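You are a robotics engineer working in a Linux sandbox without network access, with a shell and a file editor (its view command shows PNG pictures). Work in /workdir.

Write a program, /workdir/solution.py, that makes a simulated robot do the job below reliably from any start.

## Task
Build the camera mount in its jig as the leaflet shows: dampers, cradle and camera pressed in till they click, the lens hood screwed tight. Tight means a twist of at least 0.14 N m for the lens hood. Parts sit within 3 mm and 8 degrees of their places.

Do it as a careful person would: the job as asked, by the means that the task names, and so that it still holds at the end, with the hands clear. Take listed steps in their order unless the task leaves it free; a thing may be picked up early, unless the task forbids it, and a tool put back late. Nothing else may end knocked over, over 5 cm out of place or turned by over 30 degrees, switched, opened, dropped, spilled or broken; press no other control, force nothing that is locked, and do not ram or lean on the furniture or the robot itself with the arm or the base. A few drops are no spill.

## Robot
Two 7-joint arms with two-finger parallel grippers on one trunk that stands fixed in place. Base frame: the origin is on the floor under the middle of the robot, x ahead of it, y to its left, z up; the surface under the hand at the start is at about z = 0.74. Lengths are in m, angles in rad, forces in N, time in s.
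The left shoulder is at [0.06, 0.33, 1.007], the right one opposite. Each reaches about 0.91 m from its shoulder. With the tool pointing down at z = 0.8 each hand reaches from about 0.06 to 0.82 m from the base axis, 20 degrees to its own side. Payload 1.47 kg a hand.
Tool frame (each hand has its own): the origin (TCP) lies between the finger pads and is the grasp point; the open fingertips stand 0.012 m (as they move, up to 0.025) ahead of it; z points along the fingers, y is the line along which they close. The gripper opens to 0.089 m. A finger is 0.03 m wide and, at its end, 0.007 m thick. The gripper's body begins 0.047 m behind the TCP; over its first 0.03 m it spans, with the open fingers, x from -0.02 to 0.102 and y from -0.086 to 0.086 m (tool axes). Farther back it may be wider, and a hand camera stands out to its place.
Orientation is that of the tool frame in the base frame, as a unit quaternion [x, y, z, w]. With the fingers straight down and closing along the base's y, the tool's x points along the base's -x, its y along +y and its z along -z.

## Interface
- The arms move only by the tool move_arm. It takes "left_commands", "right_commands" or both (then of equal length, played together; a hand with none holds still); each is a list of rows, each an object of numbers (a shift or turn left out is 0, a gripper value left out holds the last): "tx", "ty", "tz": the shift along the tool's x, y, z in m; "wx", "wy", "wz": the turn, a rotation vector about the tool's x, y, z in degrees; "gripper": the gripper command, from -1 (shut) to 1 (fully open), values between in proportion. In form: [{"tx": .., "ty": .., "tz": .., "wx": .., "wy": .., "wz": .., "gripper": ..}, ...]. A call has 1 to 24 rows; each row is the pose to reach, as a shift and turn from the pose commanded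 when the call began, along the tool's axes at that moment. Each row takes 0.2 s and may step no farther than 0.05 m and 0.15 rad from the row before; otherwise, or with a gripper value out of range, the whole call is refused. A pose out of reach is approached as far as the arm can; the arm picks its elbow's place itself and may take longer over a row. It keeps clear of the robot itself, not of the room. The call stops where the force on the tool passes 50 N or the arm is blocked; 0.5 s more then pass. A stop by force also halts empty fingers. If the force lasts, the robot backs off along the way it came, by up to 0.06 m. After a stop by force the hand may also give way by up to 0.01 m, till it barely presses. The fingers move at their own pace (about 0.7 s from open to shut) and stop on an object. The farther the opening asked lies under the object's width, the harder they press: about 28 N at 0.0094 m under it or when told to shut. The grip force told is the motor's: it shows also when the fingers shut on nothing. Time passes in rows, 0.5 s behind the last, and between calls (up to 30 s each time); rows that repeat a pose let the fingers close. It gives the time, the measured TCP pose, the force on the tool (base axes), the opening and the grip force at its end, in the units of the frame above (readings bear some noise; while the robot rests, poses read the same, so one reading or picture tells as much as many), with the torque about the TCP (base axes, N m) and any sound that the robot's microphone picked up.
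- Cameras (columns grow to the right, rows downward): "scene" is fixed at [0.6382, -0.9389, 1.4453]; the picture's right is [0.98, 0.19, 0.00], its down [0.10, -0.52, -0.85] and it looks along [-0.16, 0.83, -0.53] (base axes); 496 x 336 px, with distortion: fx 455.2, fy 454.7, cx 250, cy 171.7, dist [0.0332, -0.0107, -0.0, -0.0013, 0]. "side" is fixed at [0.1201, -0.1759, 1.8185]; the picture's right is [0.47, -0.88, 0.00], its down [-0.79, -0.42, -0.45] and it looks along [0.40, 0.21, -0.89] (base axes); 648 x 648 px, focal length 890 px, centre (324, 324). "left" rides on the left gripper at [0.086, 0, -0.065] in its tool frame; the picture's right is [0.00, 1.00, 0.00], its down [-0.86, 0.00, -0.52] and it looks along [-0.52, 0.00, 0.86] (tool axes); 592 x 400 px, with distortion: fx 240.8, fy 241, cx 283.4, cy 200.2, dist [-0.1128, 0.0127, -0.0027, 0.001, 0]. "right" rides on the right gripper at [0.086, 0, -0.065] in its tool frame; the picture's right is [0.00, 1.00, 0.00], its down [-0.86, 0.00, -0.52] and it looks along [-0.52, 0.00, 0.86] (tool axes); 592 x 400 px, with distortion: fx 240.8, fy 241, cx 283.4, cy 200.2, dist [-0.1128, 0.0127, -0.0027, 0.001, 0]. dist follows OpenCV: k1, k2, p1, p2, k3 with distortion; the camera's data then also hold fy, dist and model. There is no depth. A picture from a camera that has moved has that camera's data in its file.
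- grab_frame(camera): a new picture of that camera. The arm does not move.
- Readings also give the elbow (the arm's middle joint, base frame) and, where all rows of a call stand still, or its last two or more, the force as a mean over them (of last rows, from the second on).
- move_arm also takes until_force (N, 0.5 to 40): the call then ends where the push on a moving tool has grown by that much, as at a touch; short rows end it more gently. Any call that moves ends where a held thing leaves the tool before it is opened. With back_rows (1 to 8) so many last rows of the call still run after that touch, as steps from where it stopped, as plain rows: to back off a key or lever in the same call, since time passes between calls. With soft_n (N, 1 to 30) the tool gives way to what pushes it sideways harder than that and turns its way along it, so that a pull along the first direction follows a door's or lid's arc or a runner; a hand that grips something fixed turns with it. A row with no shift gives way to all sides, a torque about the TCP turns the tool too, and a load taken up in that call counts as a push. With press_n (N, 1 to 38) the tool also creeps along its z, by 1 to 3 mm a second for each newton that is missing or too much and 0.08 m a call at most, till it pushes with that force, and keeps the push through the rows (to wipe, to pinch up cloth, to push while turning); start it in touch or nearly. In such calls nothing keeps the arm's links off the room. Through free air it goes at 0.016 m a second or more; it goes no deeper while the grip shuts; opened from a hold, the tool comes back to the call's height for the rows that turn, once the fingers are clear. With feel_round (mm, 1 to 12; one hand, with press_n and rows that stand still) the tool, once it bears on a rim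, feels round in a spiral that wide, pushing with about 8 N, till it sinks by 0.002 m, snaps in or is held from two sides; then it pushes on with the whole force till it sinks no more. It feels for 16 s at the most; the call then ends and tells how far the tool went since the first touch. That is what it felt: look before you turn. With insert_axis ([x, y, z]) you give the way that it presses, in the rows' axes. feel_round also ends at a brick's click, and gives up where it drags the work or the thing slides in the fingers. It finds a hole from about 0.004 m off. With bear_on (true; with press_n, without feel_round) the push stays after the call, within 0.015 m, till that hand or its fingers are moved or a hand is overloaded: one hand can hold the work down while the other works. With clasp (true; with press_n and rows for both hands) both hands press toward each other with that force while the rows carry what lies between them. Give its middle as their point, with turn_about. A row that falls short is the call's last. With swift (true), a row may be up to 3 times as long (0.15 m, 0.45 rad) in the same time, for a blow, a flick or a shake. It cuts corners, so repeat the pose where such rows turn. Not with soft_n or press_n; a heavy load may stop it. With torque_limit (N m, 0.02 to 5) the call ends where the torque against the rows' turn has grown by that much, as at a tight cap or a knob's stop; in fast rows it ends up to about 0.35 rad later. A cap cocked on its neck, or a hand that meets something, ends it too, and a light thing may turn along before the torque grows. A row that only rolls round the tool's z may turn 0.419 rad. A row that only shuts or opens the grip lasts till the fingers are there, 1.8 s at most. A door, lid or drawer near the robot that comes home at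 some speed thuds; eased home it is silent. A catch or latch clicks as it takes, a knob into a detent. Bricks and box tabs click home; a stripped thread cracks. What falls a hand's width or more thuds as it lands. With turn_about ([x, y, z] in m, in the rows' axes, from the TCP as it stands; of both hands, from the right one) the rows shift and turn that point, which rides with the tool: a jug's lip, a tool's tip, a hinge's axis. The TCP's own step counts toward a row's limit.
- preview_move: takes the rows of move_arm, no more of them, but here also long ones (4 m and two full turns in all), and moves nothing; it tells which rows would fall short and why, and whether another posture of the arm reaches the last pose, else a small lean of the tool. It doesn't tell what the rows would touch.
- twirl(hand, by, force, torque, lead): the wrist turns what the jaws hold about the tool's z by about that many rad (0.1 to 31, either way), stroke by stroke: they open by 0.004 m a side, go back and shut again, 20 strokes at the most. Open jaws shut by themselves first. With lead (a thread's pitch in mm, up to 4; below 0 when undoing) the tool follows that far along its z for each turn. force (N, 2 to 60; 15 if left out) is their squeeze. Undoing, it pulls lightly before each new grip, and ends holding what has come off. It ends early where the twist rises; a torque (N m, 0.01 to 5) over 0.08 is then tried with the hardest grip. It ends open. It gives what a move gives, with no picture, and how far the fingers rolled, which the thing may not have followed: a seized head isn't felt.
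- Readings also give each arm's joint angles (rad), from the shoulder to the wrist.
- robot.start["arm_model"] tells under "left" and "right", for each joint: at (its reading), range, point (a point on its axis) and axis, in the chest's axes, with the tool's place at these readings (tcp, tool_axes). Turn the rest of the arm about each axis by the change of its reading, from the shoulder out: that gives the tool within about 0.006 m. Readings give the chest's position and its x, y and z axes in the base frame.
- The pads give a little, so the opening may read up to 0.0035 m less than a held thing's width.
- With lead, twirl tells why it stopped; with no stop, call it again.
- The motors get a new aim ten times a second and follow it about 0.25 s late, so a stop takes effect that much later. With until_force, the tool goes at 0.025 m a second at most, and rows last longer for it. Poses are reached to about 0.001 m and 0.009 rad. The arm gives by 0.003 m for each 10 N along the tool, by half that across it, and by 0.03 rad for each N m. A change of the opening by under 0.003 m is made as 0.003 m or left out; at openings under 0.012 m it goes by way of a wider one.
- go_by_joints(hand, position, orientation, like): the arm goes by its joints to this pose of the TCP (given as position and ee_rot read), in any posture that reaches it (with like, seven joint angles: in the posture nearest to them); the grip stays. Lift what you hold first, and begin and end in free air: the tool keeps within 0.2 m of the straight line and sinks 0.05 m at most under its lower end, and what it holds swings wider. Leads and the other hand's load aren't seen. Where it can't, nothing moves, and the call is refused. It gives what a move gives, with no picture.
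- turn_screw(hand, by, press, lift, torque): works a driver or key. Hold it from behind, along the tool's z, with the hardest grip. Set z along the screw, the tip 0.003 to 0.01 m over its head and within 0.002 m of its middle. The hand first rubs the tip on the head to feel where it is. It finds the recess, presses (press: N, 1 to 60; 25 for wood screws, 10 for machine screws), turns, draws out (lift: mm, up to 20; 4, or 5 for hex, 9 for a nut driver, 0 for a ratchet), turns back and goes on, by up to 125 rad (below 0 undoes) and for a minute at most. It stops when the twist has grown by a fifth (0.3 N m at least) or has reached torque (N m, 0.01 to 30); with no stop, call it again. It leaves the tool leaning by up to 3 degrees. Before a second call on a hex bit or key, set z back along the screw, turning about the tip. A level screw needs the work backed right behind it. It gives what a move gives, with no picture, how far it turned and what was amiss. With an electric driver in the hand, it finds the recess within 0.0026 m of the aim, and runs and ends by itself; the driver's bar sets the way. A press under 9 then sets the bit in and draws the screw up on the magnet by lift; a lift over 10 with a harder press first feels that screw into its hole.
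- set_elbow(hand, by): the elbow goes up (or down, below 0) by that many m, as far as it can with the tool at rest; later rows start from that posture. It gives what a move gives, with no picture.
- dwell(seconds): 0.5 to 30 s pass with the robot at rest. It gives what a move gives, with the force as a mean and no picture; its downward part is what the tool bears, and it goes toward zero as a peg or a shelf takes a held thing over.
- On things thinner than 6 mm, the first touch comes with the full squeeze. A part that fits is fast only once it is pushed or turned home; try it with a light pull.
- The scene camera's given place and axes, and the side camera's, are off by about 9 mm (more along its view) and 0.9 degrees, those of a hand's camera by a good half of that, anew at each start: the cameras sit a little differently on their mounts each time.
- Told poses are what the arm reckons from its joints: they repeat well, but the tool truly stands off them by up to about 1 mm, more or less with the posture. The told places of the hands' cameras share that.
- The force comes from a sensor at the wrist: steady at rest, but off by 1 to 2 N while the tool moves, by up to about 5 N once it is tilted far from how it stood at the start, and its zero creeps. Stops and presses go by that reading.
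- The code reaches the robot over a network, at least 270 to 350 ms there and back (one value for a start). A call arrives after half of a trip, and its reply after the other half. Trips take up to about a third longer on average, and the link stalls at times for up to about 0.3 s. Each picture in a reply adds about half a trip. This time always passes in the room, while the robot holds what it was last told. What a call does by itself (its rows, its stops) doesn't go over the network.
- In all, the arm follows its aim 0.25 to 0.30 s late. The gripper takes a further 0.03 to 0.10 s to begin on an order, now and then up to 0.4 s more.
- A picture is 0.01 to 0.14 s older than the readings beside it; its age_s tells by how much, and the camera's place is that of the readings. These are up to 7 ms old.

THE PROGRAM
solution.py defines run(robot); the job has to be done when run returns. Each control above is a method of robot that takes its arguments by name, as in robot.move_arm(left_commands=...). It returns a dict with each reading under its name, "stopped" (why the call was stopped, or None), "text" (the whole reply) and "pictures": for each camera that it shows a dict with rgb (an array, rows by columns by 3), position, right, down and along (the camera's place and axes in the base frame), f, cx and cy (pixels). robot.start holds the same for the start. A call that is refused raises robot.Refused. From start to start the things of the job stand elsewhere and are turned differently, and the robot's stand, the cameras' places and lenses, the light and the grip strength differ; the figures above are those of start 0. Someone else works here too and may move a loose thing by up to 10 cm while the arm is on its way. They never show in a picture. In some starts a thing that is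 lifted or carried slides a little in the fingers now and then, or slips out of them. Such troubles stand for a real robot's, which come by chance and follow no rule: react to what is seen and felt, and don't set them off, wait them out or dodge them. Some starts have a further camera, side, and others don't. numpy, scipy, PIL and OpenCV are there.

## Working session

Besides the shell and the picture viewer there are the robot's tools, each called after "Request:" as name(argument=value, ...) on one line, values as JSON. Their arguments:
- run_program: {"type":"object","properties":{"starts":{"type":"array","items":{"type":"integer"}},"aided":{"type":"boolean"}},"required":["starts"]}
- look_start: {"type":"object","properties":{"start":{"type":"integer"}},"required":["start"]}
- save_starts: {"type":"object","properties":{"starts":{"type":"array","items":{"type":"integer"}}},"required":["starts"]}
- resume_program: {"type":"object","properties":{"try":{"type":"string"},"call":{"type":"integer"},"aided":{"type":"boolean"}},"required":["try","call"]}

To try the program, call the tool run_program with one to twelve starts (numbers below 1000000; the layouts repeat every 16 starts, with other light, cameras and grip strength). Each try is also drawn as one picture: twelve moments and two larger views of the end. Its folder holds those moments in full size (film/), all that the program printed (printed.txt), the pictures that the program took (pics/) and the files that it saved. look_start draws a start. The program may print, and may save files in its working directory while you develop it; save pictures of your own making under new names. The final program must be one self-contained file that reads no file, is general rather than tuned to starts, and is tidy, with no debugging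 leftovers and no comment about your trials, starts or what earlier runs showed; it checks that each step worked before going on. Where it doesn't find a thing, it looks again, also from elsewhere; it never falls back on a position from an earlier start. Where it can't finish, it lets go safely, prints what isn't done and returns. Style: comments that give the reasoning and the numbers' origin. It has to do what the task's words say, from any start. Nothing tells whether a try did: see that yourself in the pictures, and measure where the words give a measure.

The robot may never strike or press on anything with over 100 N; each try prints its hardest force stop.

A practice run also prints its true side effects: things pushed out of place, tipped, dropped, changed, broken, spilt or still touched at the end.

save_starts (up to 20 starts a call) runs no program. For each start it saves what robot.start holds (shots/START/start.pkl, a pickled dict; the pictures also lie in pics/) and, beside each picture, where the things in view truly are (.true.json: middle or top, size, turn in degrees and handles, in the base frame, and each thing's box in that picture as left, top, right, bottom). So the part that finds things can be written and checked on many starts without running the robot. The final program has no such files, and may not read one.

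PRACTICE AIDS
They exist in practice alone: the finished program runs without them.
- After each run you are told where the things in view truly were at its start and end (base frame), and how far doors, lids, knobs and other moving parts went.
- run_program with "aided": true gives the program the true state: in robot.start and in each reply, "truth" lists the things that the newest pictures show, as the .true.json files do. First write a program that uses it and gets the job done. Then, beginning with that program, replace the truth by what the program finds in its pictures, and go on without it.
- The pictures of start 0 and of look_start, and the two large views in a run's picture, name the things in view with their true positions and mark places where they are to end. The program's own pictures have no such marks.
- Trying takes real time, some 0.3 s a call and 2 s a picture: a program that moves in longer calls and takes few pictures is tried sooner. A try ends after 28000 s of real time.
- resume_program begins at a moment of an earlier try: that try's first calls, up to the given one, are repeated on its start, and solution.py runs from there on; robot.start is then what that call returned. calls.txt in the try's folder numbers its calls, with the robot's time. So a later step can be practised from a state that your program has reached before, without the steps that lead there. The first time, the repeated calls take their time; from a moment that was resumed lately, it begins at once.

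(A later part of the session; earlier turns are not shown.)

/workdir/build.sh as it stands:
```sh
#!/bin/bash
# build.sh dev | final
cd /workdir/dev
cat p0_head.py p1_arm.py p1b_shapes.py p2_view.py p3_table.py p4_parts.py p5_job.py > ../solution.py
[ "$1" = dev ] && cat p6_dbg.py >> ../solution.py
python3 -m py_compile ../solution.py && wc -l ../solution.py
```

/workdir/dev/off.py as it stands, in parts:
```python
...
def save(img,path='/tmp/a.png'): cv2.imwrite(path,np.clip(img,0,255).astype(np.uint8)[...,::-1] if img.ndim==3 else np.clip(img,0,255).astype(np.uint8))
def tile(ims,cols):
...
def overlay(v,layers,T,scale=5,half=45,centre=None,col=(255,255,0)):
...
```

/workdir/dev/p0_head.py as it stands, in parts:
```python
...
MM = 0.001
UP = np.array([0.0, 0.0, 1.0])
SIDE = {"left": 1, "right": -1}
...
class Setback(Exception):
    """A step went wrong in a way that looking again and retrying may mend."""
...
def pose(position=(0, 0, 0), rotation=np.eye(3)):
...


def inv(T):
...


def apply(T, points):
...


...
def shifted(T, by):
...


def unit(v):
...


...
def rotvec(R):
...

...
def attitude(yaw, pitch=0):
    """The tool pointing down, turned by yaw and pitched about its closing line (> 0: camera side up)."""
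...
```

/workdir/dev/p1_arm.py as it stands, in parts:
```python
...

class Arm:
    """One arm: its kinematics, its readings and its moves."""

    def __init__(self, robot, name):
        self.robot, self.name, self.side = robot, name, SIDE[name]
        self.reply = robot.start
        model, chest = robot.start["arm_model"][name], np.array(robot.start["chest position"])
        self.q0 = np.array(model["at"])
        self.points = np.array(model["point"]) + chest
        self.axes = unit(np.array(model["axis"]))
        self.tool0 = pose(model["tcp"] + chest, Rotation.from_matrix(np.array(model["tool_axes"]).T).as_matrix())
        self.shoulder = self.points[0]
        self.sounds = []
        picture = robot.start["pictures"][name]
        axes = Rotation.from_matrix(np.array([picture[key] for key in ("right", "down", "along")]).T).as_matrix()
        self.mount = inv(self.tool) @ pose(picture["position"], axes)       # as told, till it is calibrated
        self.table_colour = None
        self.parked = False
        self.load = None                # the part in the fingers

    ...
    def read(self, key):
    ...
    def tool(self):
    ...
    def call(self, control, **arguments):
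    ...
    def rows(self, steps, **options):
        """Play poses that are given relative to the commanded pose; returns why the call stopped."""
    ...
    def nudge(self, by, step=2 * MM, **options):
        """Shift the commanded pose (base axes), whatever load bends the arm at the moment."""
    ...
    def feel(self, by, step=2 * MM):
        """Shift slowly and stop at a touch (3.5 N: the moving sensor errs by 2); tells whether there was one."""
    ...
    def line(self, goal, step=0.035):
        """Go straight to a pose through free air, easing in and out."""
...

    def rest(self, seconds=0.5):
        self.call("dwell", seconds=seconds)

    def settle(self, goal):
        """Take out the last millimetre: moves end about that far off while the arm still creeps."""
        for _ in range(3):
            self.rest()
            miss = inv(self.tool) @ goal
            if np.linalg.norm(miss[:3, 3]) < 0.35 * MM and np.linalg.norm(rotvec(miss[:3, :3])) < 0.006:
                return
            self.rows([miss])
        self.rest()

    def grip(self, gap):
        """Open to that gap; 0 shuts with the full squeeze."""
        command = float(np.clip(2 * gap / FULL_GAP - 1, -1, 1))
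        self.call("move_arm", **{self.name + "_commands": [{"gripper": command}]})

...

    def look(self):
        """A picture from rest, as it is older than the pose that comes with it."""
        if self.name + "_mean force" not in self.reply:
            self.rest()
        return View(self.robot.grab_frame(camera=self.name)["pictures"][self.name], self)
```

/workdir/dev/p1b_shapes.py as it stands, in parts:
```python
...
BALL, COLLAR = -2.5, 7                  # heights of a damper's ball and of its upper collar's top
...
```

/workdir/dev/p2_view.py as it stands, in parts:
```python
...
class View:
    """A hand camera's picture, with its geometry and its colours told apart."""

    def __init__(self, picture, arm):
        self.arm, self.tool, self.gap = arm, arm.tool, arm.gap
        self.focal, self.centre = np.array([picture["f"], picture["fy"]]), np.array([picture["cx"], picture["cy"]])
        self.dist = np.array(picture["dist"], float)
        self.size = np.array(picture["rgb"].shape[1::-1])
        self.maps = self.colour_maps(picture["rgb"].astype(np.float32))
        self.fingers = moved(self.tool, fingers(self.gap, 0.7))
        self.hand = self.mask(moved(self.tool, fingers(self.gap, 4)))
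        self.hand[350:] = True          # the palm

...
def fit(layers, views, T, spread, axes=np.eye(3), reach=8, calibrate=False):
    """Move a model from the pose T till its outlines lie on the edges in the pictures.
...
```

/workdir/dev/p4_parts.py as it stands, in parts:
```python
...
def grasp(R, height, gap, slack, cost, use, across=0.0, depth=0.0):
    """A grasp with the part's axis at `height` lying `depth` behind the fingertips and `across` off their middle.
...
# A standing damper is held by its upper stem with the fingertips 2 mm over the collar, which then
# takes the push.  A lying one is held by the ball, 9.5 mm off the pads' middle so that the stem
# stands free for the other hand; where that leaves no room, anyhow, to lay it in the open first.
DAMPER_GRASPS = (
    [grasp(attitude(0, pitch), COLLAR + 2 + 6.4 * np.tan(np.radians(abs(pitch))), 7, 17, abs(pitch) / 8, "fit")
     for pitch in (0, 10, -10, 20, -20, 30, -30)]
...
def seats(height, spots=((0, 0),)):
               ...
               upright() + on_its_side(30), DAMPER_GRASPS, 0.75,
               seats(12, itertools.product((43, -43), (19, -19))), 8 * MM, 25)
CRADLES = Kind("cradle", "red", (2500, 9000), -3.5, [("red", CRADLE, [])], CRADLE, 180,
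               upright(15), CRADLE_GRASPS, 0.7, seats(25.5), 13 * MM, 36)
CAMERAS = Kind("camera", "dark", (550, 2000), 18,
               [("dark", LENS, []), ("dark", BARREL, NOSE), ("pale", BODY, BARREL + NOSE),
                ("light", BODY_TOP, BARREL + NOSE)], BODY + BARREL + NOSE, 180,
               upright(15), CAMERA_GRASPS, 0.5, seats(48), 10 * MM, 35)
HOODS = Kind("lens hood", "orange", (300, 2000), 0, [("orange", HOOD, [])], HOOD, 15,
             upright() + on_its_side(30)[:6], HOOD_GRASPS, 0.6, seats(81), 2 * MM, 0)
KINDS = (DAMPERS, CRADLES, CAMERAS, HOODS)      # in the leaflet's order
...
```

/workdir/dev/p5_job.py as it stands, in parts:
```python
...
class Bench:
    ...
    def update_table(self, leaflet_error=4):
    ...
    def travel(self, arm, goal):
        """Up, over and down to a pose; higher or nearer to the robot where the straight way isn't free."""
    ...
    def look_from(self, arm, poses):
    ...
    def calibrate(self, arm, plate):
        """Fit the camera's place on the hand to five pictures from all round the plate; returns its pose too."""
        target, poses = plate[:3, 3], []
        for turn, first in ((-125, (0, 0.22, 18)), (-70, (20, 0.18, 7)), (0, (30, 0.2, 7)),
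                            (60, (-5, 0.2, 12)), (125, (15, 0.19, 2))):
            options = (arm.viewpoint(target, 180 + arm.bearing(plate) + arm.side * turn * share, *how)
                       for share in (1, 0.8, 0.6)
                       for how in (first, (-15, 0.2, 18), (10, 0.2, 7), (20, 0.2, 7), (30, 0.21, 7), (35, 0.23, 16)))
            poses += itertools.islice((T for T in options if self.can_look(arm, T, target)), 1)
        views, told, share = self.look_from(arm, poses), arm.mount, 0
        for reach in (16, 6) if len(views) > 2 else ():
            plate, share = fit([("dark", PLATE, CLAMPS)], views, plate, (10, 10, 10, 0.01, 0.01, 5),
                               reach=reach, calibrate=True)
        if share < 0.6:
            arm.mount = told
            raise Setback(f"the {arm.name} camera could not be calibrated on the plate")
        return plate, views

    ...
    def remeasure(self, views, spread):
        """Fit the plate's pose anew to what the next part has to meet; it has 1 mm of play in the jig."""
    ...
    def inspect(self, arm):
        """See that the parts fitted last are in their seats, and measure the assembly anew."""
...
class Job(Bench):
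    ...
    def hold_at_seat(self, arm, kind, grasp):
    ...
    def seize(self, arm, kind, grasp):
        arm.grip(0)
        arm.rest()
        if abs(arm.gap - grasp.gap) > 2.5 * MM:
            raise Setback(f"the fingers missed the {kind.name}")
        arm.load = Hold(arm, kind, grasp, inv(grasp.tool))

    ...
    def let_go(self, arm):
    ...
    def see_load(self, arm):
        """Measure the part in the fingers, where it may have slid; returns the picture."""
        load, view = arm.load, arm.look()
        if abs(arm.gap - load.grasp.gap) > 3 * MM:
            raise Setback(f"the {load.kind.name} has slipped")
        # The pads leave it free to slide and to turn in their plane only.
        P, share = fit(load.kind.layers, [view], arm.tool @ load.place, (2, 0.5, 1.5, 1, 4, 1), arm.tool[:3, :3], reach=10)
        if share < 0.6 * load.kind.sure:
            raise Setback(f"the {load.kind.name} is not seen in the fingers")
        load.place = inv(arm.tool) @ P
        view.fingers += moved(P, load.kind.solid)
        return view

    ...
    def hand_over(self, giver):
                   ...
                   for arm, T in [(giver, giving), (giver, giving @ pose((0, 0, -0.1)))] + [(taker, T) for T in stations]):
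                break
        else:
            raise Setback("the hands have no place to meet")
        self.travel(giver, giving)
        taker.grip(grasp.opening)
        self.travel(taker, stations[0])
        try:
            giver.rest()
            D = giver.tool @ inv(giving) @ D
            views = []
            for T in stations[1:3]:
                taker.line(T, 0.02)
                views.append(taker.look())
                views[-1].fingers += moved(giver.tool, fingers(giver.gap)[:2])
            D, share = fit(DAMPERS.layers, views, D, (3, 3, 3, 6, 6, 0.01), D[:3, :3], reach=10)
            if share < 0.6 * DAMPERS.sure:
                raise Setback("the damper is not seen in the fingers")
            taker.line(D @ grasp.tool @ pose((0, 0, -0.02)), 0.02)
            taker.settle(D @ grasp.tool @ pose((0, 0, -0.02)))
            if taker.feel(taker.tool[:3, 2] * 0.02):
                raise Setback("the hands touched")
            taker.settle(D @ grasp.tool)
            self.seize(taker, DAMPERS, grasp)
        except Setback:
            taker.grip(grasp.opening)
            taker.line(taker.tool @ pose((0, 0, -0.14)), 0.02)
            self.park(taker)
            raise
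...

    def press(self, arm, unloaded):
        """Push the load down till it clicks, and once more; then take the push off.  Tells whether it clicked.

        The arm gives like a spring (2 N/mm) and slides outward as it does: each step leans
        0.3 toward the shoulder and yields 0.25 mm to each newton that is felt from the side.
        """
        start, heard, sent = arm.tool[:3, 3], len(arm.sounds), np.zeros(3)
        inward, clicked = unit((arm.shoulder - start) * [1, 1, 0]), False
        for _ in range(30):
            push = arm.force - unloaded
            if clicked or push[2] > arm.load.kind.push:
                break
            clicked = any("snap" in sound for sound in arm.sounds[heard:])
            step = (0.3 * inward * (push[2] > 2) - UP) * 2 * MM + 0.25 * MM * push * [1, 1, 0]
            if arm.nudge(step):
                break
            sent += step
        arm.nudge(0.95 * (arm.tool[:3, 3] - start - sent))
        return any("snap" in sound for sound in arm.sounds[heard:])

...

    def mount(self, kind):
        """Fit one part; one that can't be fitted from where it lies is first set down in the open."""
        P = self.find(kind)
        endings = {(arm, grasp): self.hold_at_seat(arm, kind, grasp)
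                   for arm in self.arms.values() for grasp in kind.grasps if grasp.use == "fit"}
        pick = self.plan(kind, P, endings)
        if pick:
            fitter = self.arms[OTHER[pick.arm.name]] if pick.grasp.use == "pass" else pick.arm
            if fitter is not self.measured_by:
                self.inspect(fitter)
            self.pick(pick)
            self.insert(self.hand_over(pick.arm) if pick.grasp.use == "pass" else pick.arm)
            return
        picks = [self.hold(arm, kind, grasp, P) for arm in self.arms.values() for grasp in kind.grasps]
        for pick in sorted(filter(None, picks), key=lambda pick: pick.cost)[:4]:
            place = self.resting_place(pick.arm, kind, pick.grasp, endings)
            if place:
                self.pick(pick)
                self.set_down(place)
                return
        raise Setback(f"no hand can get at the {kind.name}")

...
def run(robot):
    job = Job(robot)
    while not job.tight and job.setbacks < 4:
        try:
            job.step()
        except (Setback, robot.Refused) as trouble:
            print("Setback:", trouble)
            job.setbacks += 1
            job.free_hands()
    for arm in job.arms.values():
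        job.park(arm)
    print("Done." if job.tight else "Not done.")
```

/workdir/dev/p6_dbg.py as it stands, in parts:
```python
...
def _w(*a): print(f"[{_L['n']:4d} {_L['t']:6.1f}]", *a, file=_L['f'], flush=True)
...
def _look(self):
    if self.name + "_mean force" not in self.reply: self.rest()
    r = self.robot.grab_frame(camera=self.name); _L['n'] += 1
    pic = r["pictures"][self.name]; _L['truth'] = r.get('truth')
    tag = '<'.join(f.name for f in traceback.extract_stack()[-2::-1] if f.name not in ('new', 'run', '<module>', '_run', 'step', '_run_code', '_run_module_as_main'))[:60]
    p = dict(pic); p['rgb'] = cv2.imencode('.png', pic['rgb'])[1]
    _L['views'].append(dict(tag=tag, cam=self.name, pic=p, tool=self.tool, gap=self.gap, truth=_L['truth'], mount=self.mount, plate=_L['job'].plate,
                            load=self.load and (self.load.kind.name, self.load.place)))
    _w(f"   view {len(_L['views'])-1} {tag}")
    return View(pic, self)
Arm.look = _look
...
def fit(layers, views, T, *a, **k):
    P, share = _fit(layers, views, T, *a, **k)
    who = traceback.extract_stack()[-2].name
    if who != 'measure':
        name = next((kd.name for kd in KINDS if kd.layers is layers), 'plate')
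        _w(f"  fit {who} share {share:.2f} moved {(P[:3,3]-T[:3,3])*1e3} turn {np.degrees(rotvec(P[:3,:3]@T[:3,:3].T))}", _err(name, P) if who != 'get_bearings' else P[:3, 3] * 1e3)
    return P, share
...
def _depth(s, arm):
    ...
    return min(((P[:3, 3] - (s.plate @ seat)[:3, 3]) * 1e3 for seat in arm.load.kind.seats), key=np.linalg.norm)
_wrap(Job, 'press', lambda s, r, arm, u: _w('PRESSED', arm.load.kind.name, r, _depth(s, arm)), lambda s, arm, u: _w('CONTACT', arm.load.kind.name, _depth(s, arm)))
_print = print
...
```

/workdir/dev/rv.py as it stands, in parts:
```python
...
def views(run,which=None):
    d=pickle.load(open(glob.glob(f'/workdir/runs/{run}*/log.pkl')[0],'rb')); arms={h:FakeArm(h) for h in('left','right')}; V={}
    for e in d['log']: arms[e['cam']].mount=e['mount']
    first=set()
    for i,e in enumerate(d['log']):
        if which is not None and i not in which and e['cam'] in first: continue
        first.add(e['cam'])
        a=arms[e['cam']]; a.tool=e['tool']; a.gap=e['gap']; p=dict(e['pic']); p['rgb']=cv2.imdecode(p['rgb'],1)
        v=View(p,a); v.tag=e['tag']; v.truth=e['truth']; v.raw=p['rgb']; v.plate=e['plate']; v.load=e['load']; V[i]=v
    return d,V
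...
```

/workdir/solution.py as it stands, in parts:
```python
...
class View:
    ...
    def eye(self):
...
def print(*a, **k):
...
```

```bash
cd /workdir; awk '{n=substr($0,2,4)+0} (n>=613&&n<=660)||(n>=148&&n<=192)' runs/016_start0/trace.txt | cut -c1-150 | sed 's/<insert<mount//; s/STOP stopped in row/STOP/; s/ q3.*q7 [-0-9.]*//'; ls -la --time-style=full-iso runs/016_start0 solution.py | cut -c30-100
```

```text
[ 148  235.5]    view 29 see_load
[ 148  235.5]   fit see_load share 0.76 moved [-0.1  0.   0. ] turn [-0.2 -0.7  0. ] damper at [598.9 132.7 792.2] tilt 0.6 ERR [ 0.9 -0.3  1.2] truet
[ 148  235.5]   fit remeasure share 0.78 moved [-0.3 -0.6  0.1] turn [-0.  -0.  -0.1] plate at [579.6  89.3 766.1] tilt 0.0 ERR [-0.4 -0.7  0.1] truet
[ 149  237.3]    . l rest<settle p[596.3 133.2 826.2] F[-0.1  0.3  0.3] Tz0.01 g7.3  
[ 150  238.4]    . l settle p[596.7 132.2 824.4] F[0.  0.5 0.3] Tz0.0 g7.3  
[ 151  239.7]    . l rest<settle p[596.6 132.3 824.3] F[-0.1  0.3  0.4] Tz0.0 g7.3  
[ 152  240.7]    . l settle p[597.5 133.2 824.4] F[-0.1  0.3  0.5] Tz0.0 g7.3  
[ 153  242.0]    . l rest<settle p[597.5 133.2 824.3] F[-0.1  0.4  0.5] Tz0.0 g7.3  
[ 154  243.0]    . l settle p[596.9 132.3 824.1] F[0.  0.3 0.5] Tz0.01 g7.3  
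[ 155  244.3]    . l rest<settle p[596.9 132.2 824.2] F[-0.1  0.4  0.5] Tz0.01 g7.3  
[ 156  246.8]    . l nudge<feel p[597.1 133.2 817.9] F[-0.1  0.7 -0.2] Tz0.01 g7.3  STOP 8 (left hand): 
[ 157  248.4]    . l nudge p[596.2 132.3 822.3] F[-0.1  0.3  0.1] Tz0.0 g7.3  
[ 158  249.7]    . l rest<settle p[596.1 132.4 822.2] F[-0.1  0.2  0.1] Tz0.01 g7.3  
[ 159  250.7]    . l settle p[598.9 133.1 824.1] F[-0.1  0.4  0.3] Tz0.0 g7.3  
[ 160  252.0]    . l rest<settle p[598.9 133.  824. ] F[-0.1  0.3  0.2] Tz-0.01 g7.3  
[ 161  253.0]    . l settle p[597.7 132.8 824. ] F[-0.2  0.6  0.1] Tz0.0 g7.3  
[ 162  254.3]    . l rest<settle p[597.7 132.9 824. ] F[-0.2  0.5  0.2] Tz-0.01 g7.3  
[ 163  255.4]    . l settle p[597.8 131.9 824.1] F[-0.1  0.4  0.3] Tz0.0 g7.3  
[ 164  256.6]    . l rest<settle p[597.9 132.1 824.3] F[-0.1  0.4  0.2] Tz0.0 g7.3  
[ 165  258.9]    . l nudge<feel p[598.8 132.1 820. ] F[-0.4  0.5  0.8] Tz0.0 g7.3  STOP 7 (left hand): t
[ 166  260.8]    . l nudge p[598.3 131.8 823.7] F[0.1 0.4 0.1] Tz0.0 g7.3  
[ 167  262.0]    . l rest<settle p[598.3 131.8 823.7] F[0.1 0.3 0.1] Tz0.0 g7.3  
[ 168  263.1]    . l settle p[595.5 132.8 824.7] F[0.1 0.2 0.2] Tz0.01 g7.3  
[ 169  264.4]    . l rest<settle p[595.5 132.8 824.5] F[0.1 0.2 0.3] Tz0.01 g7.3  
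[ 170  265.4]    . l settle p[595.5 132.8 824.5] F[0.  0.2 0.3] Tz0.01 g7.3  
[ 171  266.7]    . l rest<settle p[595.5 132.8 824.5] F[0.1 0.2 0.3] Tz0.01 g7.3  
[ 172  267.7]    . l settle p[595.5 132.6 823.3] F[-0.1  0.2  0.3] Tz0.01 g7.3  
[ 173  269.0]    . l rest<settle p[595.6 132.9 823.4] F[-0.   0.3  0.3] Tz0.01 g7.3  
[ 174  271.3]    . l nudge<feel p[595.6 133.2 819.1] F[0.8 0.7 0.3] Tz0.02 g7.3  STOP 8 (left hand): the
[ 175  273.0]    . l nudge p[595.  132.6 823. ] F[-0.3  0.3  0.2] Tz0.01 g7.3  
[ 176  274.2]    . l rest<settle p[595.  132.6 823.1] F[-0.2  0.3  0.2] Tz0.0 g7.3  
[ 177  275.3]    . l settle p[597.8 133.5 824.6] F[-0.1  0.4  0.3] Tz0.0 g7.3  
[ 178  276.6]    . l rest<settle p[597.6 133.4 824.3] F[-0.1  0.3  0.3] Tz0.0 g7.3  
[ 179  277.6]    . l settle p[597.3 134.5 824.4] F[0.1 0.2 0.3] Tz0.01 g7.3  
[ 180  278.9]    . l rest<settle p[597.3 134.4 824.4] F[-0.1  0.2  0.2] Tz0.0 g7.3  
[ 181  279.9]    . l settle p[597.5 133.4 823.5] F[-0.2  0.4  0.2] Tz0.0 g7.3  
[ 182  281.2]    . l rest<settle p[597.4 133.5 823.5] F[-0.2  0.3  0.1] Tz0.0 g7.3  
[ 183  284.3]    . l nudge<feel p[597.7 133.  814.5] F[0.3 0.5 1.2] Tz-0.01 g7.3  STOP 11 (left hand): t
[ 183  284.3] CONTACT damper [0.9 0.3 2.4]
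[ 184  285.9]    . l nudge<press p[597.9 133.  814.3] F[-1.   0.8  4. ] Tz-0.01 g7.3  
[ 185  287.5]    . l nudge<press p[598.  132.9 814.1] F[-0.4  0.1  6.4] Tz0.0 g7.3  
[ 186  289.2]    . l nudge<press p[597.9 133.3 813.9] F[0.1 0.5 8.7] Tz0.0 g7.3  
[ 187  290.8]    . l nudge<press p[597.9 133.5 813.8] F[-0.2 -0.2 10.2] Tz-0.01 g7.3  
[ 188  292.4]    . l nudge<press p[597.8 133.6 813.6] F[-0.5  0.1 12.8] Tz0.01 g7.3  
[ 189  294.1]    . l nudge<press p[598.7 133.  812.8] F[-0.1  0.  14.6] Tz0.01 g7.3 {'heard': 'snap'} 
[ 190  295.7]    . l nudge<press p[598.9 132.9 812.7] F[-0.7  0.9 17.2] Tz0.0 g7.3  
[ 191  298.4]    . l nudge<press p[598.9 133.2 812.8] F[-0.2 -0.6  2.8] Tz0.02 g7.3  
[ 191  298.4] PRESSED damper True [2.2 0.7 0.7]
[ 192  299.6]    . l grip<let_go p[598.9 133.3 811.7] F[-0.1  0.1  1.1] Tz0.0 g24.1  
[ 613  925.3]    view 71 see_load
[ 613  925.3]   fit see_load share 0.48 moved [0.1 0.2 0.1] turn [ 0.1 -0.2 -1. ] camera at [579.8  91.1 830.2] tilt 0.3 ERR [-0.2 -0.9  0.2] truetilt
[ 613  925.3]   fit remeasure share 1.00 moved [-0.1 -0.3  0.2] turn [ 0.   0.  -0.1] plate at [579.8  90.4 766.3] tilt 0.0 ERR [-0.2  0.4  0.3] truet
[ 614  927.2]    . r rest<settle p[579.8  91.6 844.2] F[-0.6  0.  -1.3] Tz0.02 g40.0  
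[ 615  928.2]    . r settle p[580.2  90.7 842.5] F[-0.5  0.1 -1.2] Tz0.02 g40.0  
[ 616  929.5]    . r rest<settle p[580.1  90.5 841.9] F[-0.6  0.1 -1.2] Tz0.02 g40.0  
[ 617  930.6]    . r settle p[580.1  91.8 842.8] F[-0.5  0.2 -1.3] Tz0.01 g40.0  
[ 618  931.8]    . r rest<settle p[580.   91.6 842.5] F[-0.5  0.2 -1.3] Tz0.01 g40.0  
[ 619  932.9]    . r settle p[578.9  90.4 841.5] F[-0.5  0.2 -1.4] Tz0.01 g40.0  
[ 620  934.1]    . r rest<settle p[579.   90.5 841.9] F[-0.5  0.1 -1.3] Tz0.01 g40.0  
[ 621  936.4]    . r nudge<feel p[579.6  90.9 838.1] F[-0.6 -0.1  0.4] Tz0.02 g40.0  STOP 7 (right hand):
[ 622  938.0]    . r nudge p[579.4  90.6 841.8] F[-0.5  0.1 -1.3] Tz0.01 g40.0  
[ 623  939.3]    . r rest<settle p[579.5  90.6 841.9] F[-0.5  0.1 -1.3] Tz0.01 g40.0  
[ 624  940.3]    . r settle p[580.9  91.1 842.3] F[-0.6  0.2 -1.3] Tz0.01 g40.0  
[ 625  941.6]    . r rest<settle p[580.8  91.1 842.2] F[-0.6  0.2 -1.4] Tz0.01 g40.0  
[ 626  942.7]    . r settle p[580.8  91.1 842.2] F[-0.6  0.1 -1.2] Tz0.01 g40.0  
[ 627  944.0]    . r rest<settle p[580.8  91.1 842.2] F[-0.6  0.2 -1.4] Tz0.01 g40.0  
[ 628  945.0]    . r settle p[581.8  91.5 842.6] F[-0.5  0.2 -1.4] Tz0.01 g40.0  
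[ 629  946.3]    . r rest<settle p[581.8  91.5 842.8] F[-0.5  0.2 -1.4] Tz0.01 g40.0  
[ 630  948.4]    . r nudge<feel p[581.2  91.4 838.6] F[-1.1  0.   0.2] Tz0.0 g40.0  STOP 7 (right hand): 
[ 631  950.3]    . r nudge p[582.   91.1 842.5] F[-0.5  0.  -1.3] Tz0.01 g40.0  
[ 632  951.5]    . r rest<settle p[582.   91.1 842.4] F[-0.4  0.1 -1.3] Tz0.01 g40.0  
[ 633  952.6]    . r settle p[578.5  90.7 842.7] F[-0.4  0.1 -1.2] Tz0.0 g40.0  
[ 634  953.9]    . r rest<settle p[578.1  91.  842.6] F[-0.5  0.1 -1.3] Tz0.01 g40.0  
[ 635  954.9]    . r settle p[578.1  91.  842.6] F[-0.5  0.2 -1.2] Tz0.01 g40.0  
[ 636  956.2]    . r rest<settle p[578.1  91.  842.6] F[-0.4  0.1 -1.3] Tz0.01 g40.0  
[ 637  957.2]    . r settle p[578.8  91.1 841.8] F[-0.4  0.2 -1.4] Tz0.01 g40.0  
[ 638  958.5]    . r rest<settle p[578.8  91.1 842. ] F[-0.3  0.2 -1.4] Tz0.01 g40.0  
[ 639  960.6]    . r nudge<feel p[579.2  91.2 837.9] F[-0.2  0.2  0.2] Tz0.0 g40.0  STOP 7 (right hand): 
[ 640  962.3]    . r nudge p[578.8  90.9 841.8] F[-0.5  0.1 -1.4] Tz0.01 g40.0  
[ 641  963.6]    . r rest<settle p[578.8  91.  841.7] F[-0.5  0.1 -1.3] Tz0.01 g40.0  
[ 642  964.6]    . r settle p[580.   92.6 842.7] F[-0.7  0.  -1.3] Tz0.0 g40.0  
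[ 643  965.9]    . r rest<settle p[580.1  92.5 842.6] F[-0.5  0.1 -1.3] Tz0.01 g40.0  
[ 644  966.9]    . r settle p[581.4  91.4 842. ] F[-0.4  0.  -1.4] Tz0.0 g40.0  
[ 645  968.2]    . r rest<settle p[581.4  91.4 842.2] F[-0.3 -0.  -1.3] Tz0.01 g40.0  
[ 646  969.2]    . r settle p[580.   92.5 841.3] F[-0.3  0.1 -1.2] Tz0.01 g40.0  
[ 647  970.5]    . r rest<settle p[580.   92.6 842. ] F[-0.3  0.1 -1.1] Tz0.01 g40.0  
[ 648  972.8]    . r nudge<feel p[579.8  92.6 838. ] F[-0.7  0.1  0.2] Tz-0.01 g40.0  STOP 7 (right hand)
[ 649  974.4]    . r nudge p[580.   92.6 842.3] F[-0.5  0.1 -1.2] Tz0.01 g40.0  
[ 650  975.7]    . r rest<settle p[580.   92.6 842.2] F[-0.4  0.1 -1.3] Tz0.01 g40.0  
[ 651  976.8]    . r settle p[579.5  90.2 841.7] F[-0.4  0.1 -1.3] Tz0.01 g40.0  
[ 652  978.0]    . r rest<settle p[579.5  90.1 842.4] F[-0.3  0.1 -1.2] Tz0.01 g40.0  
[ 653  979.1]    . r settle p[578.6  89.8 842. ] F[-0.4  0.3 -1.3] Tz0.01 g40.0  
[ 654  980.4]    . r rest<settle p[578.6  89.7 841.8] F[-0.4  0.3 -1.3] Tz0.01 g40.0  
[ 655  981.4]    . r settle p[579.7  90.2 842.2] F[-0.4  0.  -1.3] Tz0.01 g40.0  
[ 656  982.7]    . r rest<settle p[579.7  90.1 842.4] F[-0.4  0.1 -1.2] Tz0.01 g40.0  
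[ 657  984.9]    . r nudge<feel p[579.7  90.  836.7] F[-0.8 -0.9 -0.1] Tz0.01 g40.0  STOP 7 (right hand):
[ 658  986.5]    . r nudge p[579.7  90.1 841.3] F[-0.4  0.1 -1.2] Tz0.01 g40.0  
[ 659  987.8]    . r rest<settle p[579.7  90.1 841.2] F[-0.4  0.1 -1.3] Tz0.01 g40.0  
[ 660  988.8]    . r settle p[579.5  92.1 842.8] F[-0.2  0.1 -1.3] Tz0.01 g40.0  
8 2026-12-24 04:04:21.558523419 +0000 solution.py



 4096 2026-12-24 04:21:46.022795051 +0000 .
 4096 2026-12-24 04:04:36.650841279 +0000 ..
21120 1970-01-01 00:00:00.000000000 +0000 calls.txt
 4096 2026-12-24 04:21:45.958795054 +0000 film
90134 1970-01-01 00:00:00.000000000 +0000 film.png
31960 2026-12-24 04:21:20.554796195 +0000 log.pkl
 4096 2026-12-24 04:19:38.817768726 +0000 pics
  252 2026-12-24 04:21:20.554796195 +0000 printed.txt
73338 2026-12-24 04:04:36.658232665 +0000 solution.py
38808 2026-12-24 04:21:20.554796195 +0000 trace.txt
```

```bash
cd /workdir; for d in runs/012* runs/015* ; do echo $d $(stat -c %y $d/solution.py | cut -c12-19) $(stat -c %y $d/pics | cut -c12-19) $(stat -c %y $d/printed.txt | cut -c12-19) $(tail -1 $d/calls.txt); done; cat runs/016_start0/pics/$(ls runs/016_start0/pics | grep json | grep -v true | tail -1) | head -c 700; nproc; uptime
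```

```text
runs/012_start106 03:15:50 03:17:21 03:17:24 111 191.8 s move_arm
runs/012_start123 03:15:50 03:17:30 03:17:32 117 204.3 s move_arm
runs/012_start140 03:15:30 03:17:06 03:17:09 117 200.8 s move_arm
runs/012_start158 03:16:06 03:17:49 03:17:53 118 208.4 s move_arm
runs/012_start168 03:15:30 03:17:09 03:17:12 125 204.4 s move_arm
runs/012_start189 03:16:05 03:16:21 03:16:23 18 38.1 s move_arm
runs/012_start35 03:15:50 03:17:22 03:17:24 110 193.2 s move_arm
runs/012_start52 03:15:49 03:16:07 03:16:09 18 39.9 s move_arm
runs/012_start69 03:15:30 03:15:47 03:15:48 18 37.9 s move_arm
runs/012_start87 03:15:30 03:15:47 03:15:49 18 39.3 s move_arm
runs/015_start0 03:59:41 04:03:00 04:03:13 227 372.2 s go_by_joints
{"position": [0.5783, 0.1756, 0.9125], "right": [1.0, -0.0001, -0.0026], "down": [0.0012, -0.8701, 0.4929], "along": [-0.0022, -0.4929, -0.8701], "f": 240.8, "cx": 283.4, "cy": 200.2, "fy": 241.0, "dist": [-0.1128, 0.0127, -0.0027, 0.001, 0], "model": "radial", "age_s": 0.042}2
 04:22:40 up  1:52,  0 users,  load average: 0.32, 0.09, 0.08
```

```bash
cd /workdir; cat > dev/probe3.py <<'E'
np.set_printoptions(suppress=True,precision=1,linewidth=200)
class A2(Arm):
    def __init__(s,robot,name):
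        s.robot,s.name,s.side=robot,name,SIDE[name]; s.sounds=[]; s.reply=robot.dwell(seconds=0.5)
def run(robot):
    a=A2(robot,'left')
    if a.tool[2,3]>0.95: a=A2(robot,'right')
    cam=a.gap>0.03; name='mapping camera' if cam else 'rubber damper'
    def truth():
        r=robot.grab_frame(camera=a.name); tip=apply(a.tool,[0,0,.03])
        t=min((t for t in r['truth'] if t['name']==name),key=lambda t:np.linalg.norm(t['centre']-tip)); p=[t for t in r['truth'] if t['name']=='hanger plate']
        return np.array(t['centre'])*1e3,t['tilt'],t['yaw'],p and (p[0]['centre'][:2],p[0]['yaw'])
    c,*rest=truth(); print('start',c,rest)
    seat=np.array([580,90,814+13] if cam else [561,47,778+11.])
    home=shifted(a.tool,(seat-c)*MM)
    for off,mode in [((0,0),'p'),((1,0),'p'),((0,-1),'p'),((1.8,0),'p'),((0,1.8),'p'),((0,0),'f'),((2,0),'f'),((0,2),'f'),((-2,-2),'f'),((3.5,0),'f')]:
        goal=shifted(home,np.r_[off,0]*MM)
        a.rows([inv(a.tool)@goal]*2); p0=a.tool[:3,3]; t0=a.reply['time_s']; f0=a.force
        ax=(a.tool[:3,:3].T@-UP).tolist()
        try:
            st=a.rows([np.eye(4)]*(3 if mode=='f' else 14),press_n=10,**(dict(feel_round=4,insert_axis=ax) if mode=='f' else {}))
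        except robot.Refused as e: print('refused',e); continue
        print(mode,off,'at',(p0-home[:3,3])*1e3,'end',(a.tool[:3,3]-home[:3,3])*1e3,'F',a.force-f0,'dt',round(a.reply['time_s']-t0,1),a.reply.get('heard'),(st or '')[28:90],truth())
        if a.sounds: break
        a.rows([pose(a.tool[:3,:3].T@UP*0.003*i) for i in range(1,6)])
E
cat dev/p0_head.py dev/p1_arm.py dev/probe3.py > solution.py
```

```text
(no output)
```

Request:
resume_program(try="016_start0", call=91, aided=true)

```text
start 0: the program ran to its end; ended at 247 s after 33 calls; force stops 0; side effects: dm damper3 is still touched; picture: runs/017_start0/film.png
truly, at the start (base frame, m): rubber damper middle [0.655, 0.236, 0.76], turned 63.0 degrees; rubber damper middle [0.431, 0.067, 0.76], turned 152.0 degrees; rubber damper middle [0.742, 0.134, 0.76], turned 13.0 degrees; rubber damper middle [0.529, 0.206, 0.76], turned 10.0 degrees; camera cradle middle [0.561, -0.197, 0.747], turned -65.0 degrees; mapping camera middle [0.672, -0.07, 0.766], turned 32.0 degrees; lens hood middle [0.463, 0.139, 0.749], turned -135.0 degrees; damper holder middle [0.565, 0.295, 0.747], turned -90.0 degrees; hanger plate middle [0.58, 0.09, 0.764], turned -90.0 degrees; cradle rest middle [0.55, -0.1, 0.747], turned -90.0 degrees
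truly, at the end (base frame, m): rubber damper middle [0.655, 0.236, 0.76], turned 63.0 degrees; rubber damper middle [0.431, 0.067, 0.76], turned 152.0 degrees; rubber damper middle [0.742, 0.134, 0.76], turned 13.0 degrees; rubber damper middle [0.56, 0.048, 0.779], turned 19.0 degrees; camera cradle middle [0.561, -0.197, 0.747], turned -65.0 degrees; mapping camera middle [0.672, -0.07, 0.766], turned 32.0 degrees; lens hood middle [0.463, 0.139, 0.749], turned -135.0 degrees; hanger plate middle [0.58, 0.09, 0.765], turned -91.0 degrees; cradle rest middle [0.55, -0.1, 0.747], turned -90.0 degrees; damper holder middle [0.565, 0.295, 0.747], turned -90.0 degrees; mount leaflet middle [0.874, 0.148, 0.873], turned -88.0 degrees
start [561.  47. 790.] [2, 0.0, ([0.58, 0.09], -90.0)]
p (0, 0) at [ 0.2  0.  -0.2] end [ 2.  -1.5 -9.9] F [-1.8  1.3  7.8] dt 3.6 None  (array([562.,  46., 779.]), 1, 0.0, ([0.58, 0.09], -90.0))
p (1, 0) at [1.5 0.1 0.2] end [ 2.6 -0.8 -9.9] F [-1.8  0.6  7.4] dt 3.7 None  (array([562.,  47., 779.]), 2, 0.0, ([0.58, 0.09], -90.0))
p (0, -1) at [ 0.5 -0.4 -0.2] end [ 2.  -1.4 -9.6] F [-2.   0.8  7.8] dt 3.6 None  (array([562.,  46., 779.]), 2, 0.0, ([0.58, 0.09], -90.0))
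p (1.8, 0) at [ 1.9 -0.4 -0.1] end [ 2.8 -1.  -9.7] F [-2.4  0.6  6.9] dt 3.7 None  (array([562.,  47., 779.]), 3, 0.0, ([0.58, 0.09], -90.0))
p (0, 1.8) at [0.3 0.4 0.5] end [ 1.8  0.4 -9.5] F [-2.   1.4  7.4] dt 3.6 None  (array([562.,  48., 779.]), 1, 0.0, ([0.58, 0.09], -90.0))
f (0, 0) at [ 0.   0.6 -0.9] end [  2.8   0.9 -11.6] F [-0.5 -0.7  7.9] dt 18.1 None  (array([562.,  48., 779.]), 3, 18.0, ([0.58, 0.09], -90.0))
f (2, 0) at [2.7 1.5 1.5] end [ -1.2  -0.5 -12.8] F [0.2 1.4 7.9] dt 18.2 None  (array([560.,  47., 779.]), 4, 20.0, ([0.58, 0.09], -90.0))
f (0, 2) at [-1.7  1.6  0.3] end [ -1.    0.6 -12.9] F [0.6 0.6 6.8] dt 7.1 snap : it sank and bears again, or is held from two sides; the comm (array([560.,  48., 779.]), 3, 19.0, ([0.58, 0.09], -91.0))
```

Request:
resume_program(try="016_start0", call=610, aided=true)

```text
start 0: the program ran to its end; ended at 1035 s after 43 calls; force stops 0; side effects: dm camera is still touched; picture: runs/018_start0/film.png
truly, at the start (base frame, m): rubber damper middle [0.655, 0.236, 0.76], turned 63.0 degrees; rubber damper middle [0.431, 0.067, 0.76], turned 152.0 degrees; rubber damper middle [0.742, 0.134, 0.76], turned 13.0 degrees; rubber damper middle [0.529, 0.206, 0.76], turned 10.0 degrees; camera cradle middle [0.561, -0.197, 0.747], turned -65.0 degrees; mapping camera middle [0.672, -0.07, 0.766], turned 32.0 degrees; lens hood middle [0.463, 0.139, 0.749], turned -135.0 degrees; damper holder middle [0.565, 0.295, 0.747], turned -90.0 degrees; hanger plate middle [0.58, 0.09, 0.764], turned -90.0 degrees; cradle rest middle [0.55, -0.1, 0.747], turned -90.0 degrees
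truly, at the end (base frame, m): rubber damper middle [0.599, 0.133, 0.778], turned 55.0 degrees; rubber damper middle [0.599, 0.047, 0.778], turned 20.0 degrees; rubber damper middle [0.561, 0.133, 0.778], turned 57.0 degrees; rubber damper middle [0.561, 0.047, 0.778], turned 1.0 degrees; camera cradle middle [0.58, 0.09, 0.792], turned 90.0 degrees; mapping camera middle [0.58, 0.091, 0.83], turned 90.0 degrees; lens hood middle [0.463, 0.139, 0.749], turned -135.0 degrees; hanger plate middle [0.58, 0.09, 0.764], turned -90.0 degrees; cradle rest middle [0.55, -0.1, 0.747], turned -90.0 degrees; damper holder middle [0.565, 0.295, 0.747], turned -90.0 degrees; mount leaflet middle [0.874, 0.148, 0.873], turned -88.0 degrees
start [581.  91. 853.] [0, 90.0, ([0.58, 0.09], -90.0)]
p (0, 0) at [-0.2  0.8 -0.2] end [  0.3   0.9 -12.3] F [-1.9 -1.8  7.7] dt 3.7 None  (array([581.,  90., 815.]), 0, 90.0, ([0.58, 0.09], -90.0))
p (1, 0) at [ 1.1  0.4 -0.4] end [ 0.9  1.  -4.2] F [-3.9 -2.1  8.9] dt 3.6 None  (array([581.,  91., 823.]), 0, 90.0, ([0.58, 0.09], -90.0))
p (0, -1) at [ 0.1 -1.3 -0.1] end [  0.4  -0.6 -12.1] F [-1.   0.3  7.2] dt 3.7 None  (array([581.,  89., 815.]), 0, 90.0, ([0.58, 0.089], -90.0))
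p (1.8, 0) at [ 2.5 -0.4 -0.1] end [ 2.8  0.1 -3.6] F [-2.3 -1.3  8.5] dt 3.6 None  (array([583.,  90., 824.]), 1, 90.0, ([0.58, 0.09], -90.0))
p (0, 1.8) at [ 0.6  1.9 -0.1] end [ 1.4  2.3 -3.6] F [-2.9 -2.9  8.6] dt 3.7 None  (array([581.,  92., 824.]), 0, 90.0, ([0.58, 0.09], -90.0))
f (0, 0) at [-0.3  0.1  0.2] end [ -0.1  -1.2 -12. ] F [-0.5  0.   7.3] dt 18.2 None  (array([580.,  89., 816.]), 2, 89.0, ([0.58, 0.089], -90.0))
f (2, 0) at [ 3.9 -2.3  1.6] end [  2.2 -11.7  -3.5] F [-0.5 -0.4  7.7] dt 14.7 None  (array([582.,  78., 824.]), 1, 91.0, ([0.58, 0.089], -90.0))
f (0, 2) at [0.6 1.6 0. ] end [  0.4  -0.3 -12.1] F [-0.9 -0.5  6.5] dt 5.6 None ): it sank and bears again, or is held from two sides; the com (array([581.,  89., 815.]), 0, 90.0, ([0.58, 0.09], -90.0))
f (-2, -2) at [-2.4 -2.3 -0.3] end [ -0.7  -0.3 -12. ] F [-0.8 -0.5  5.4] dt 3.6 None ): it sank and bears again, or is held from two sides; the com (array([580.,  89., 815.]), 0, 90.0, ([0.58, 0.089], -90.0))
f (3.5, 0) at [ 3.4 -0.6  0.1] end [ -0.9   0.9 -12.2] F [0.7 0.6 7.4] dt 13.0 None ): it sank and bears again, or is held from two sides; the com (array([579.,  91., 815.]), 0, 90.0, ([0.58, 0.09], -90.0))
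```

```bash
cd /workdir/dev; grep "   view" ../runs/016_start0/trace.txt | awk '{print $(NF-1),$NF}' | sed 's/<mount//; s/look_from<//' | tail -24 | tr '\n' ';'; python3 - <<'E'
from rv import *
d,V=views('016',[61,62,63,68,69,70,71])
ims=[]
for i in (69,70,71):
    v=V[i]; P=v.tool@inv(CAMERAS.grasps[0].tool)
    ims.append(overlay(v,CAMERAS.layers,P,scale=2,half=125))
v=V[63]; ims.append(overlay(v,CRADLES.layers,v.tool@inv(CRADLES.grasps[0].tool),scale=2,half=125))
save(tile(ims,4))
E
```

```text
60 sight<close_in<pick;61 sight<close_in<pick;62 see_load<insert;63 see_load<insert;64 peek<inspect<insert;65 peek<inspect<insert;66 peek<find;67 peek<find;68 sight<close_in<pick;69 sight<close_in<pick;70 see_load<insert;71 see_load<insert;72 peek<find;73 peek<find;74 sight<close_in<pick;75 sight<close_in<pick;76 see_load<insert;77 see_load<insert;78 peek<find;79 peek<find;80 sight<close_in<pick;81 sight<close_in<pick;82 see_load<insert;83 see_load<insert;
```

View /tmp/a.png

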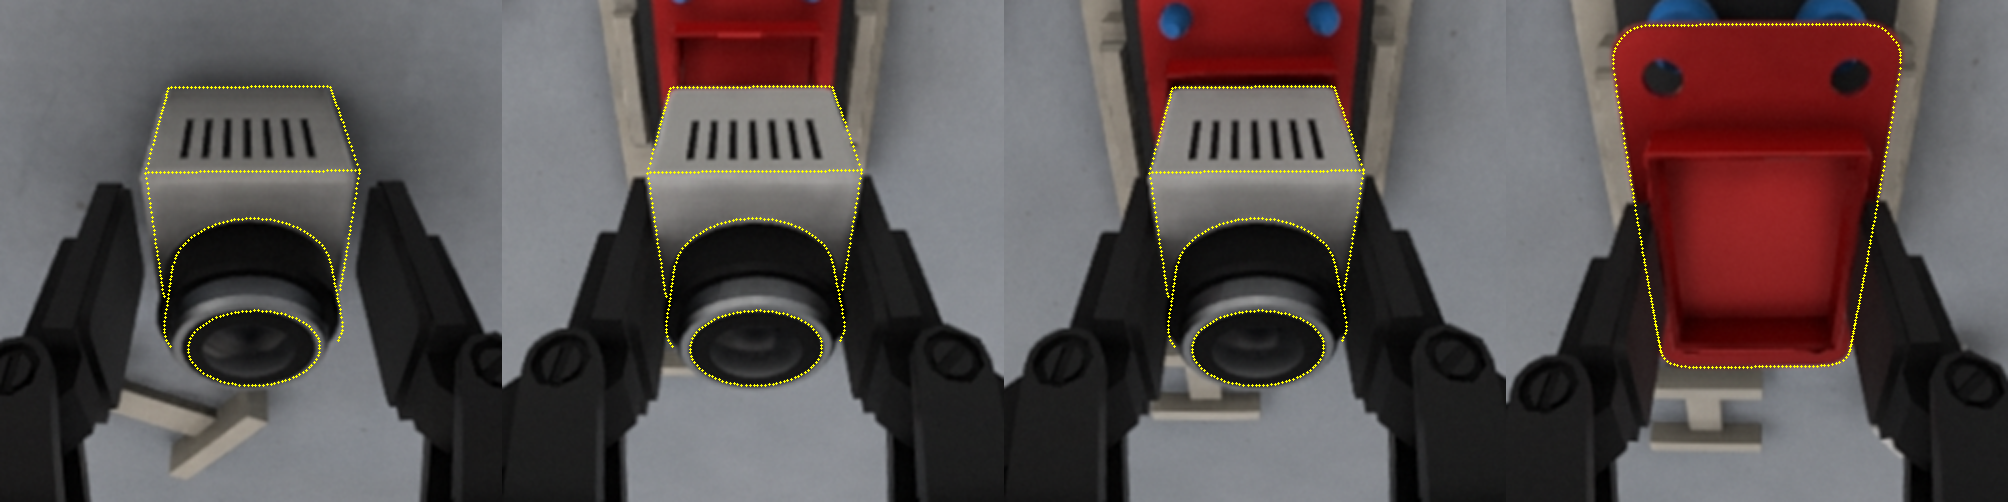

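```bash
cd /workdir; python3 - <<'E'
def sub(p,*pairs):
    s=open(p).read()
    for a,b in pairs:
        if isinstance(a,tuple):
            i=s.index(a[0]); j=s.index(a[1],i) if a[1] else len(s); s=s[:i]+b+s[j:]
        else:
            assert a in s,(p,a); s=s.replace(a,b)
    open(p,'w').write(s)
open('dev/ed.py','w').write('''def sub(p,*pairs):
    p='/workdir/dev/'+p+'.py'; s=open(p).read()
    for a,b in pairs:
        if isinstance(a,tuple):
            i=s.index(a[0]); j=s.index(a[1],i) if a[1] else len(s); s=s[:i]+b+s[j:]
        else:
            assert a in s,(p,a); s=s.replace(a,b)
    open(p,'w').write(s)
''')
E
cd dev; python3 - <<'E'
from ed import sub
sub('p1_arm',
(('        picture = robot.start["pictures"][name]','        self.table_colour'),'''        self.told_mount = inv(self.tool) @ camera_pose(robot.start["pictures"][name])
        self.mount = self.told_mount    # the camera's place on the hand, till it is calibrated
'''),
('''class Arm:
''','''def camera_pose(picture):
    axes = np.array([picture[key] for key in ("right", "down", "along")]).T
    return pose(picture["position"], Rotation.from_matrix(axes).as_matrix())


class Arm:
'''),
(('    def rest(self','    def grip('),'''    def settle(self, goal):
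        """Make up a small miss.  The joints move in steps worth about 1 mm, so less than 0.7 mm is let be."""
        for _ in range(2):
            miss = inv(self.tool) @ goal
            if np.linalg.norm(miss[:3, 3]) > 0.7 * MM or np.linalg.norm(rotvec(miss[:3, :3])) > 0.01:
                self.line(goal, 0.01)

'''),
(('    def look(self)',None),'''    def look(self):
        picture = self.robot.grab_frame(camera=self.name)["pictures"][self.name]
        return View(picture, self, camera_pose(picture) @ inv(self.told_mount))
'''))
sub('p2_view',('''picture, arm):
        self.arm, self.tool, self.gap = arm, arm.tool, arm.gap''','''picture, arm, tool):
        self.arm, self.tool, self.gap = arm, tool, arm.gap'''))
sub('p4_parts',
("[grasp(attitude(0, pitch), COLLAR + 2 +","[grasp(attitude(0, pitch), COLLAR + 1.2 +"),
('''# takes the push.  A lying one is held by the ball, 9.5 mm off the pads' middle so that the stem
# stands free for the other hand; where that leaves no room, anyhow, to lay it in the open first.''',
'''# takes the push (its shaded underside makes it seem 0.8 mm higher than it is).  A lying one is held
# by the ball, 9.5 mm off the pads' middle so that the stem stands free for the other hand; where
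# that leaves no room, anyhow, to lay it in the open first.'''),
("seats(12, itertools","seats(12.8, itertools"))
sub('p5_job',
('''        views, told, share = self.look_from(arm, poses), arm.mount, 0''','''        views, share = self.look_from(arm, poses), 0'''),
('arm.mount = told','arm.mount = arm.told_mount'),
('''        arm.grip(0)
        arm.rest()
''','''        arm.grip(0)
'''),
('''            giver.rest()
''',''),
('''            taker.settle(D @ grasp.tool @ pose((0, 0, -0.02)))
''',''),
('''            arm.rest()
            load = arm.load''','''            arm.call("dwell", seconds=0.5)
            load = arm.load'''),
(('        # The pads leave it free','        load.place = inv(arm.tool) @ P'),'''        # Over the dark assembly the camera's body is told by its lightness.  The pads leave a part
        # free to slide and turn in their plane only, and mostly it has not.
        layers = [("light" if name == "pale" else name, *rest) for name, *rest in load.kind.layers]
        for slide, turn, reach in ((0.4, 0.5, 4), (3, 8, 14)):
            P, share = fit(layers, [view], view.tool @ load.place, (slide, 0.1, slide, 0.1, turn, 0.1),
                           view.tool[:3, :3], reach)
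            if share > 0.9 * load.kind.sure:
                break
        if share < 0.6 * load.kind.sure:
            raise Setback(f"the {load.kind.name} is not seen in the fingers")
'''),
('load.place = inv(arm.tool) @ P','load.place = inv(view.tool) @ P'),
(('    def press(self','    def mount(self'),'''    def press(self, arm, unloaded, goal_height, limit):
        """Push the load down till it clicks or the force reaches the limit, then take the push off.

        Returns whether it clicked and how far over its goal it stood.  In its lead-in a part
        stops 1 to 3 mm short; if it bears 7 N more than 5 mm short, it is on the rim.  The
        arm gives like a spring (1.3 N/mm) and slides outward as it does, so each step leans
        0.3 toward the shoulder, and it yields 0.25 mm to each newton felt from the side.
        """
        start, heard, sent = arm.tool[:3, 3], len(arm.sounds), np.zeros(3)
        inward = unit((arm.shoulder - start) * [1, 1, 0])
        for _ in range(25):
            push, short = arm.force - unloaded, (arm.tool @ arm.load.place)[2, 3] - goal_height
            clicked = any("snap" in sound for sound in arm.sounds[heard:])
            if clicked or push[2] > (min(limit, 7) if short > 5 * MM else limit):
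                break
            step = (0.3 * inward * (push[2] > 1) - UP) * 3 * MM + 0.25 * MM * push * [1, 1, 0]
            sent += step
            if arm.nudge(step):
                raise Setback(f"the {arm.name} arm was {arm.reply['stopped']}")
        arm.nudge(0.95 * (arm.tool[:3, 3] - start - sent), 4 * MM)
        return clicked, short

    def insert(self, arm):
        """Put the load in a free seat."""
        load, kind = arm.load, arm.load.kind
        hold = self.hold_at_seat(arm, kind, load.grasp)
        if hold is None:
            raise Setback(f"no seat for the {kind.name} is in reach")
        seat, height = inv(self.plate) @ hold.place, hold.place[2, 3]

        def over_rim(by):
            return shifted(self.plate @ seat @ inv(load.place), UP * (kind.lead_in + by))

        self.travel(arm, over_rim(0.03))
        for _ in range(3):
            self.remeasure([self.see_load(arm)], 0.5)
            arm.line(over_rim(0.005), 0.012)
            self.remeasure([self.see_load(arm)], 0.5)
            arm.settle(over_rim(0.005))
            unloaded = arm.force
            arm.feel(-UP * (kind.lead_in + 0.007), 1.3 * MM)
            clicked, short = self.press(arm, unloaded, height, kind.push)
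            if short > 5 * MM and not clicked:
                heard = len(arm.sounds)
                arm.rows([np.eye(4)] * 3, press_n=10, feel_round=3.5, insert_axis=(arm.tool[:3, :3].T @ -UP).tolist())
                clicked = any("snap" in sound for sound in arm.sounds[heard:])
                clicked = clicked or self.press(arm, unloaded, height, kind.push)[0]
            if clicked or kind is HOODS:
                break
            arm.line(shifted(arm.tool, UP * 0.03), 0.012)
        else:
            raise Setback(f"the {kind.name} did not click")
        self.let_go(arm)
        self.fitted.append((kind, hold.seat))
        self.update_table()
        self.inspect(arm)

'''),
('job.setbacks < 4','job.setbacks < 6'))
sub('p4_parts',('seats(81), 2 * MM, 0)','seats(81), 2 * MM, 3)'))
sub('p6_dbg',
(('    if self.name + "_mean force" not in self.reply: self.rest()','    r = self'),''),
("    p = dict(pic);","    tool = camera_pose(pic) @ inv(self.told_mount); p = dict(pic);"),
("tool=self.tool, gap","tool=tool, gap"),("return View(pic, self)","return View(pic, self, tool)"),
("if kd.layers is layers), 'plate')","if kd.layers[0][1] is layers[0][1]), 'plate')"),
("lambda s, r, arm, u: _w('PRESSED', arm.load.kind.name, r, _depth(s, arm)), lambda s, arm, u:","lambda s, r, arm, *u: _w('PRESSED', arm.load.kind.name, r[0], round(r[1]*1e3,1), _depth(s, arm)), lambda s, arm, *u:"))
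sub('rv',('v=View(p,a)','v=View(p,a,a.tool)'))
sub('off',('v=View(p,a)','v=View(p,a,a.tool)'))
E
cd ..; ./build.sh dev
```

```text
1488 ../solution.py
```

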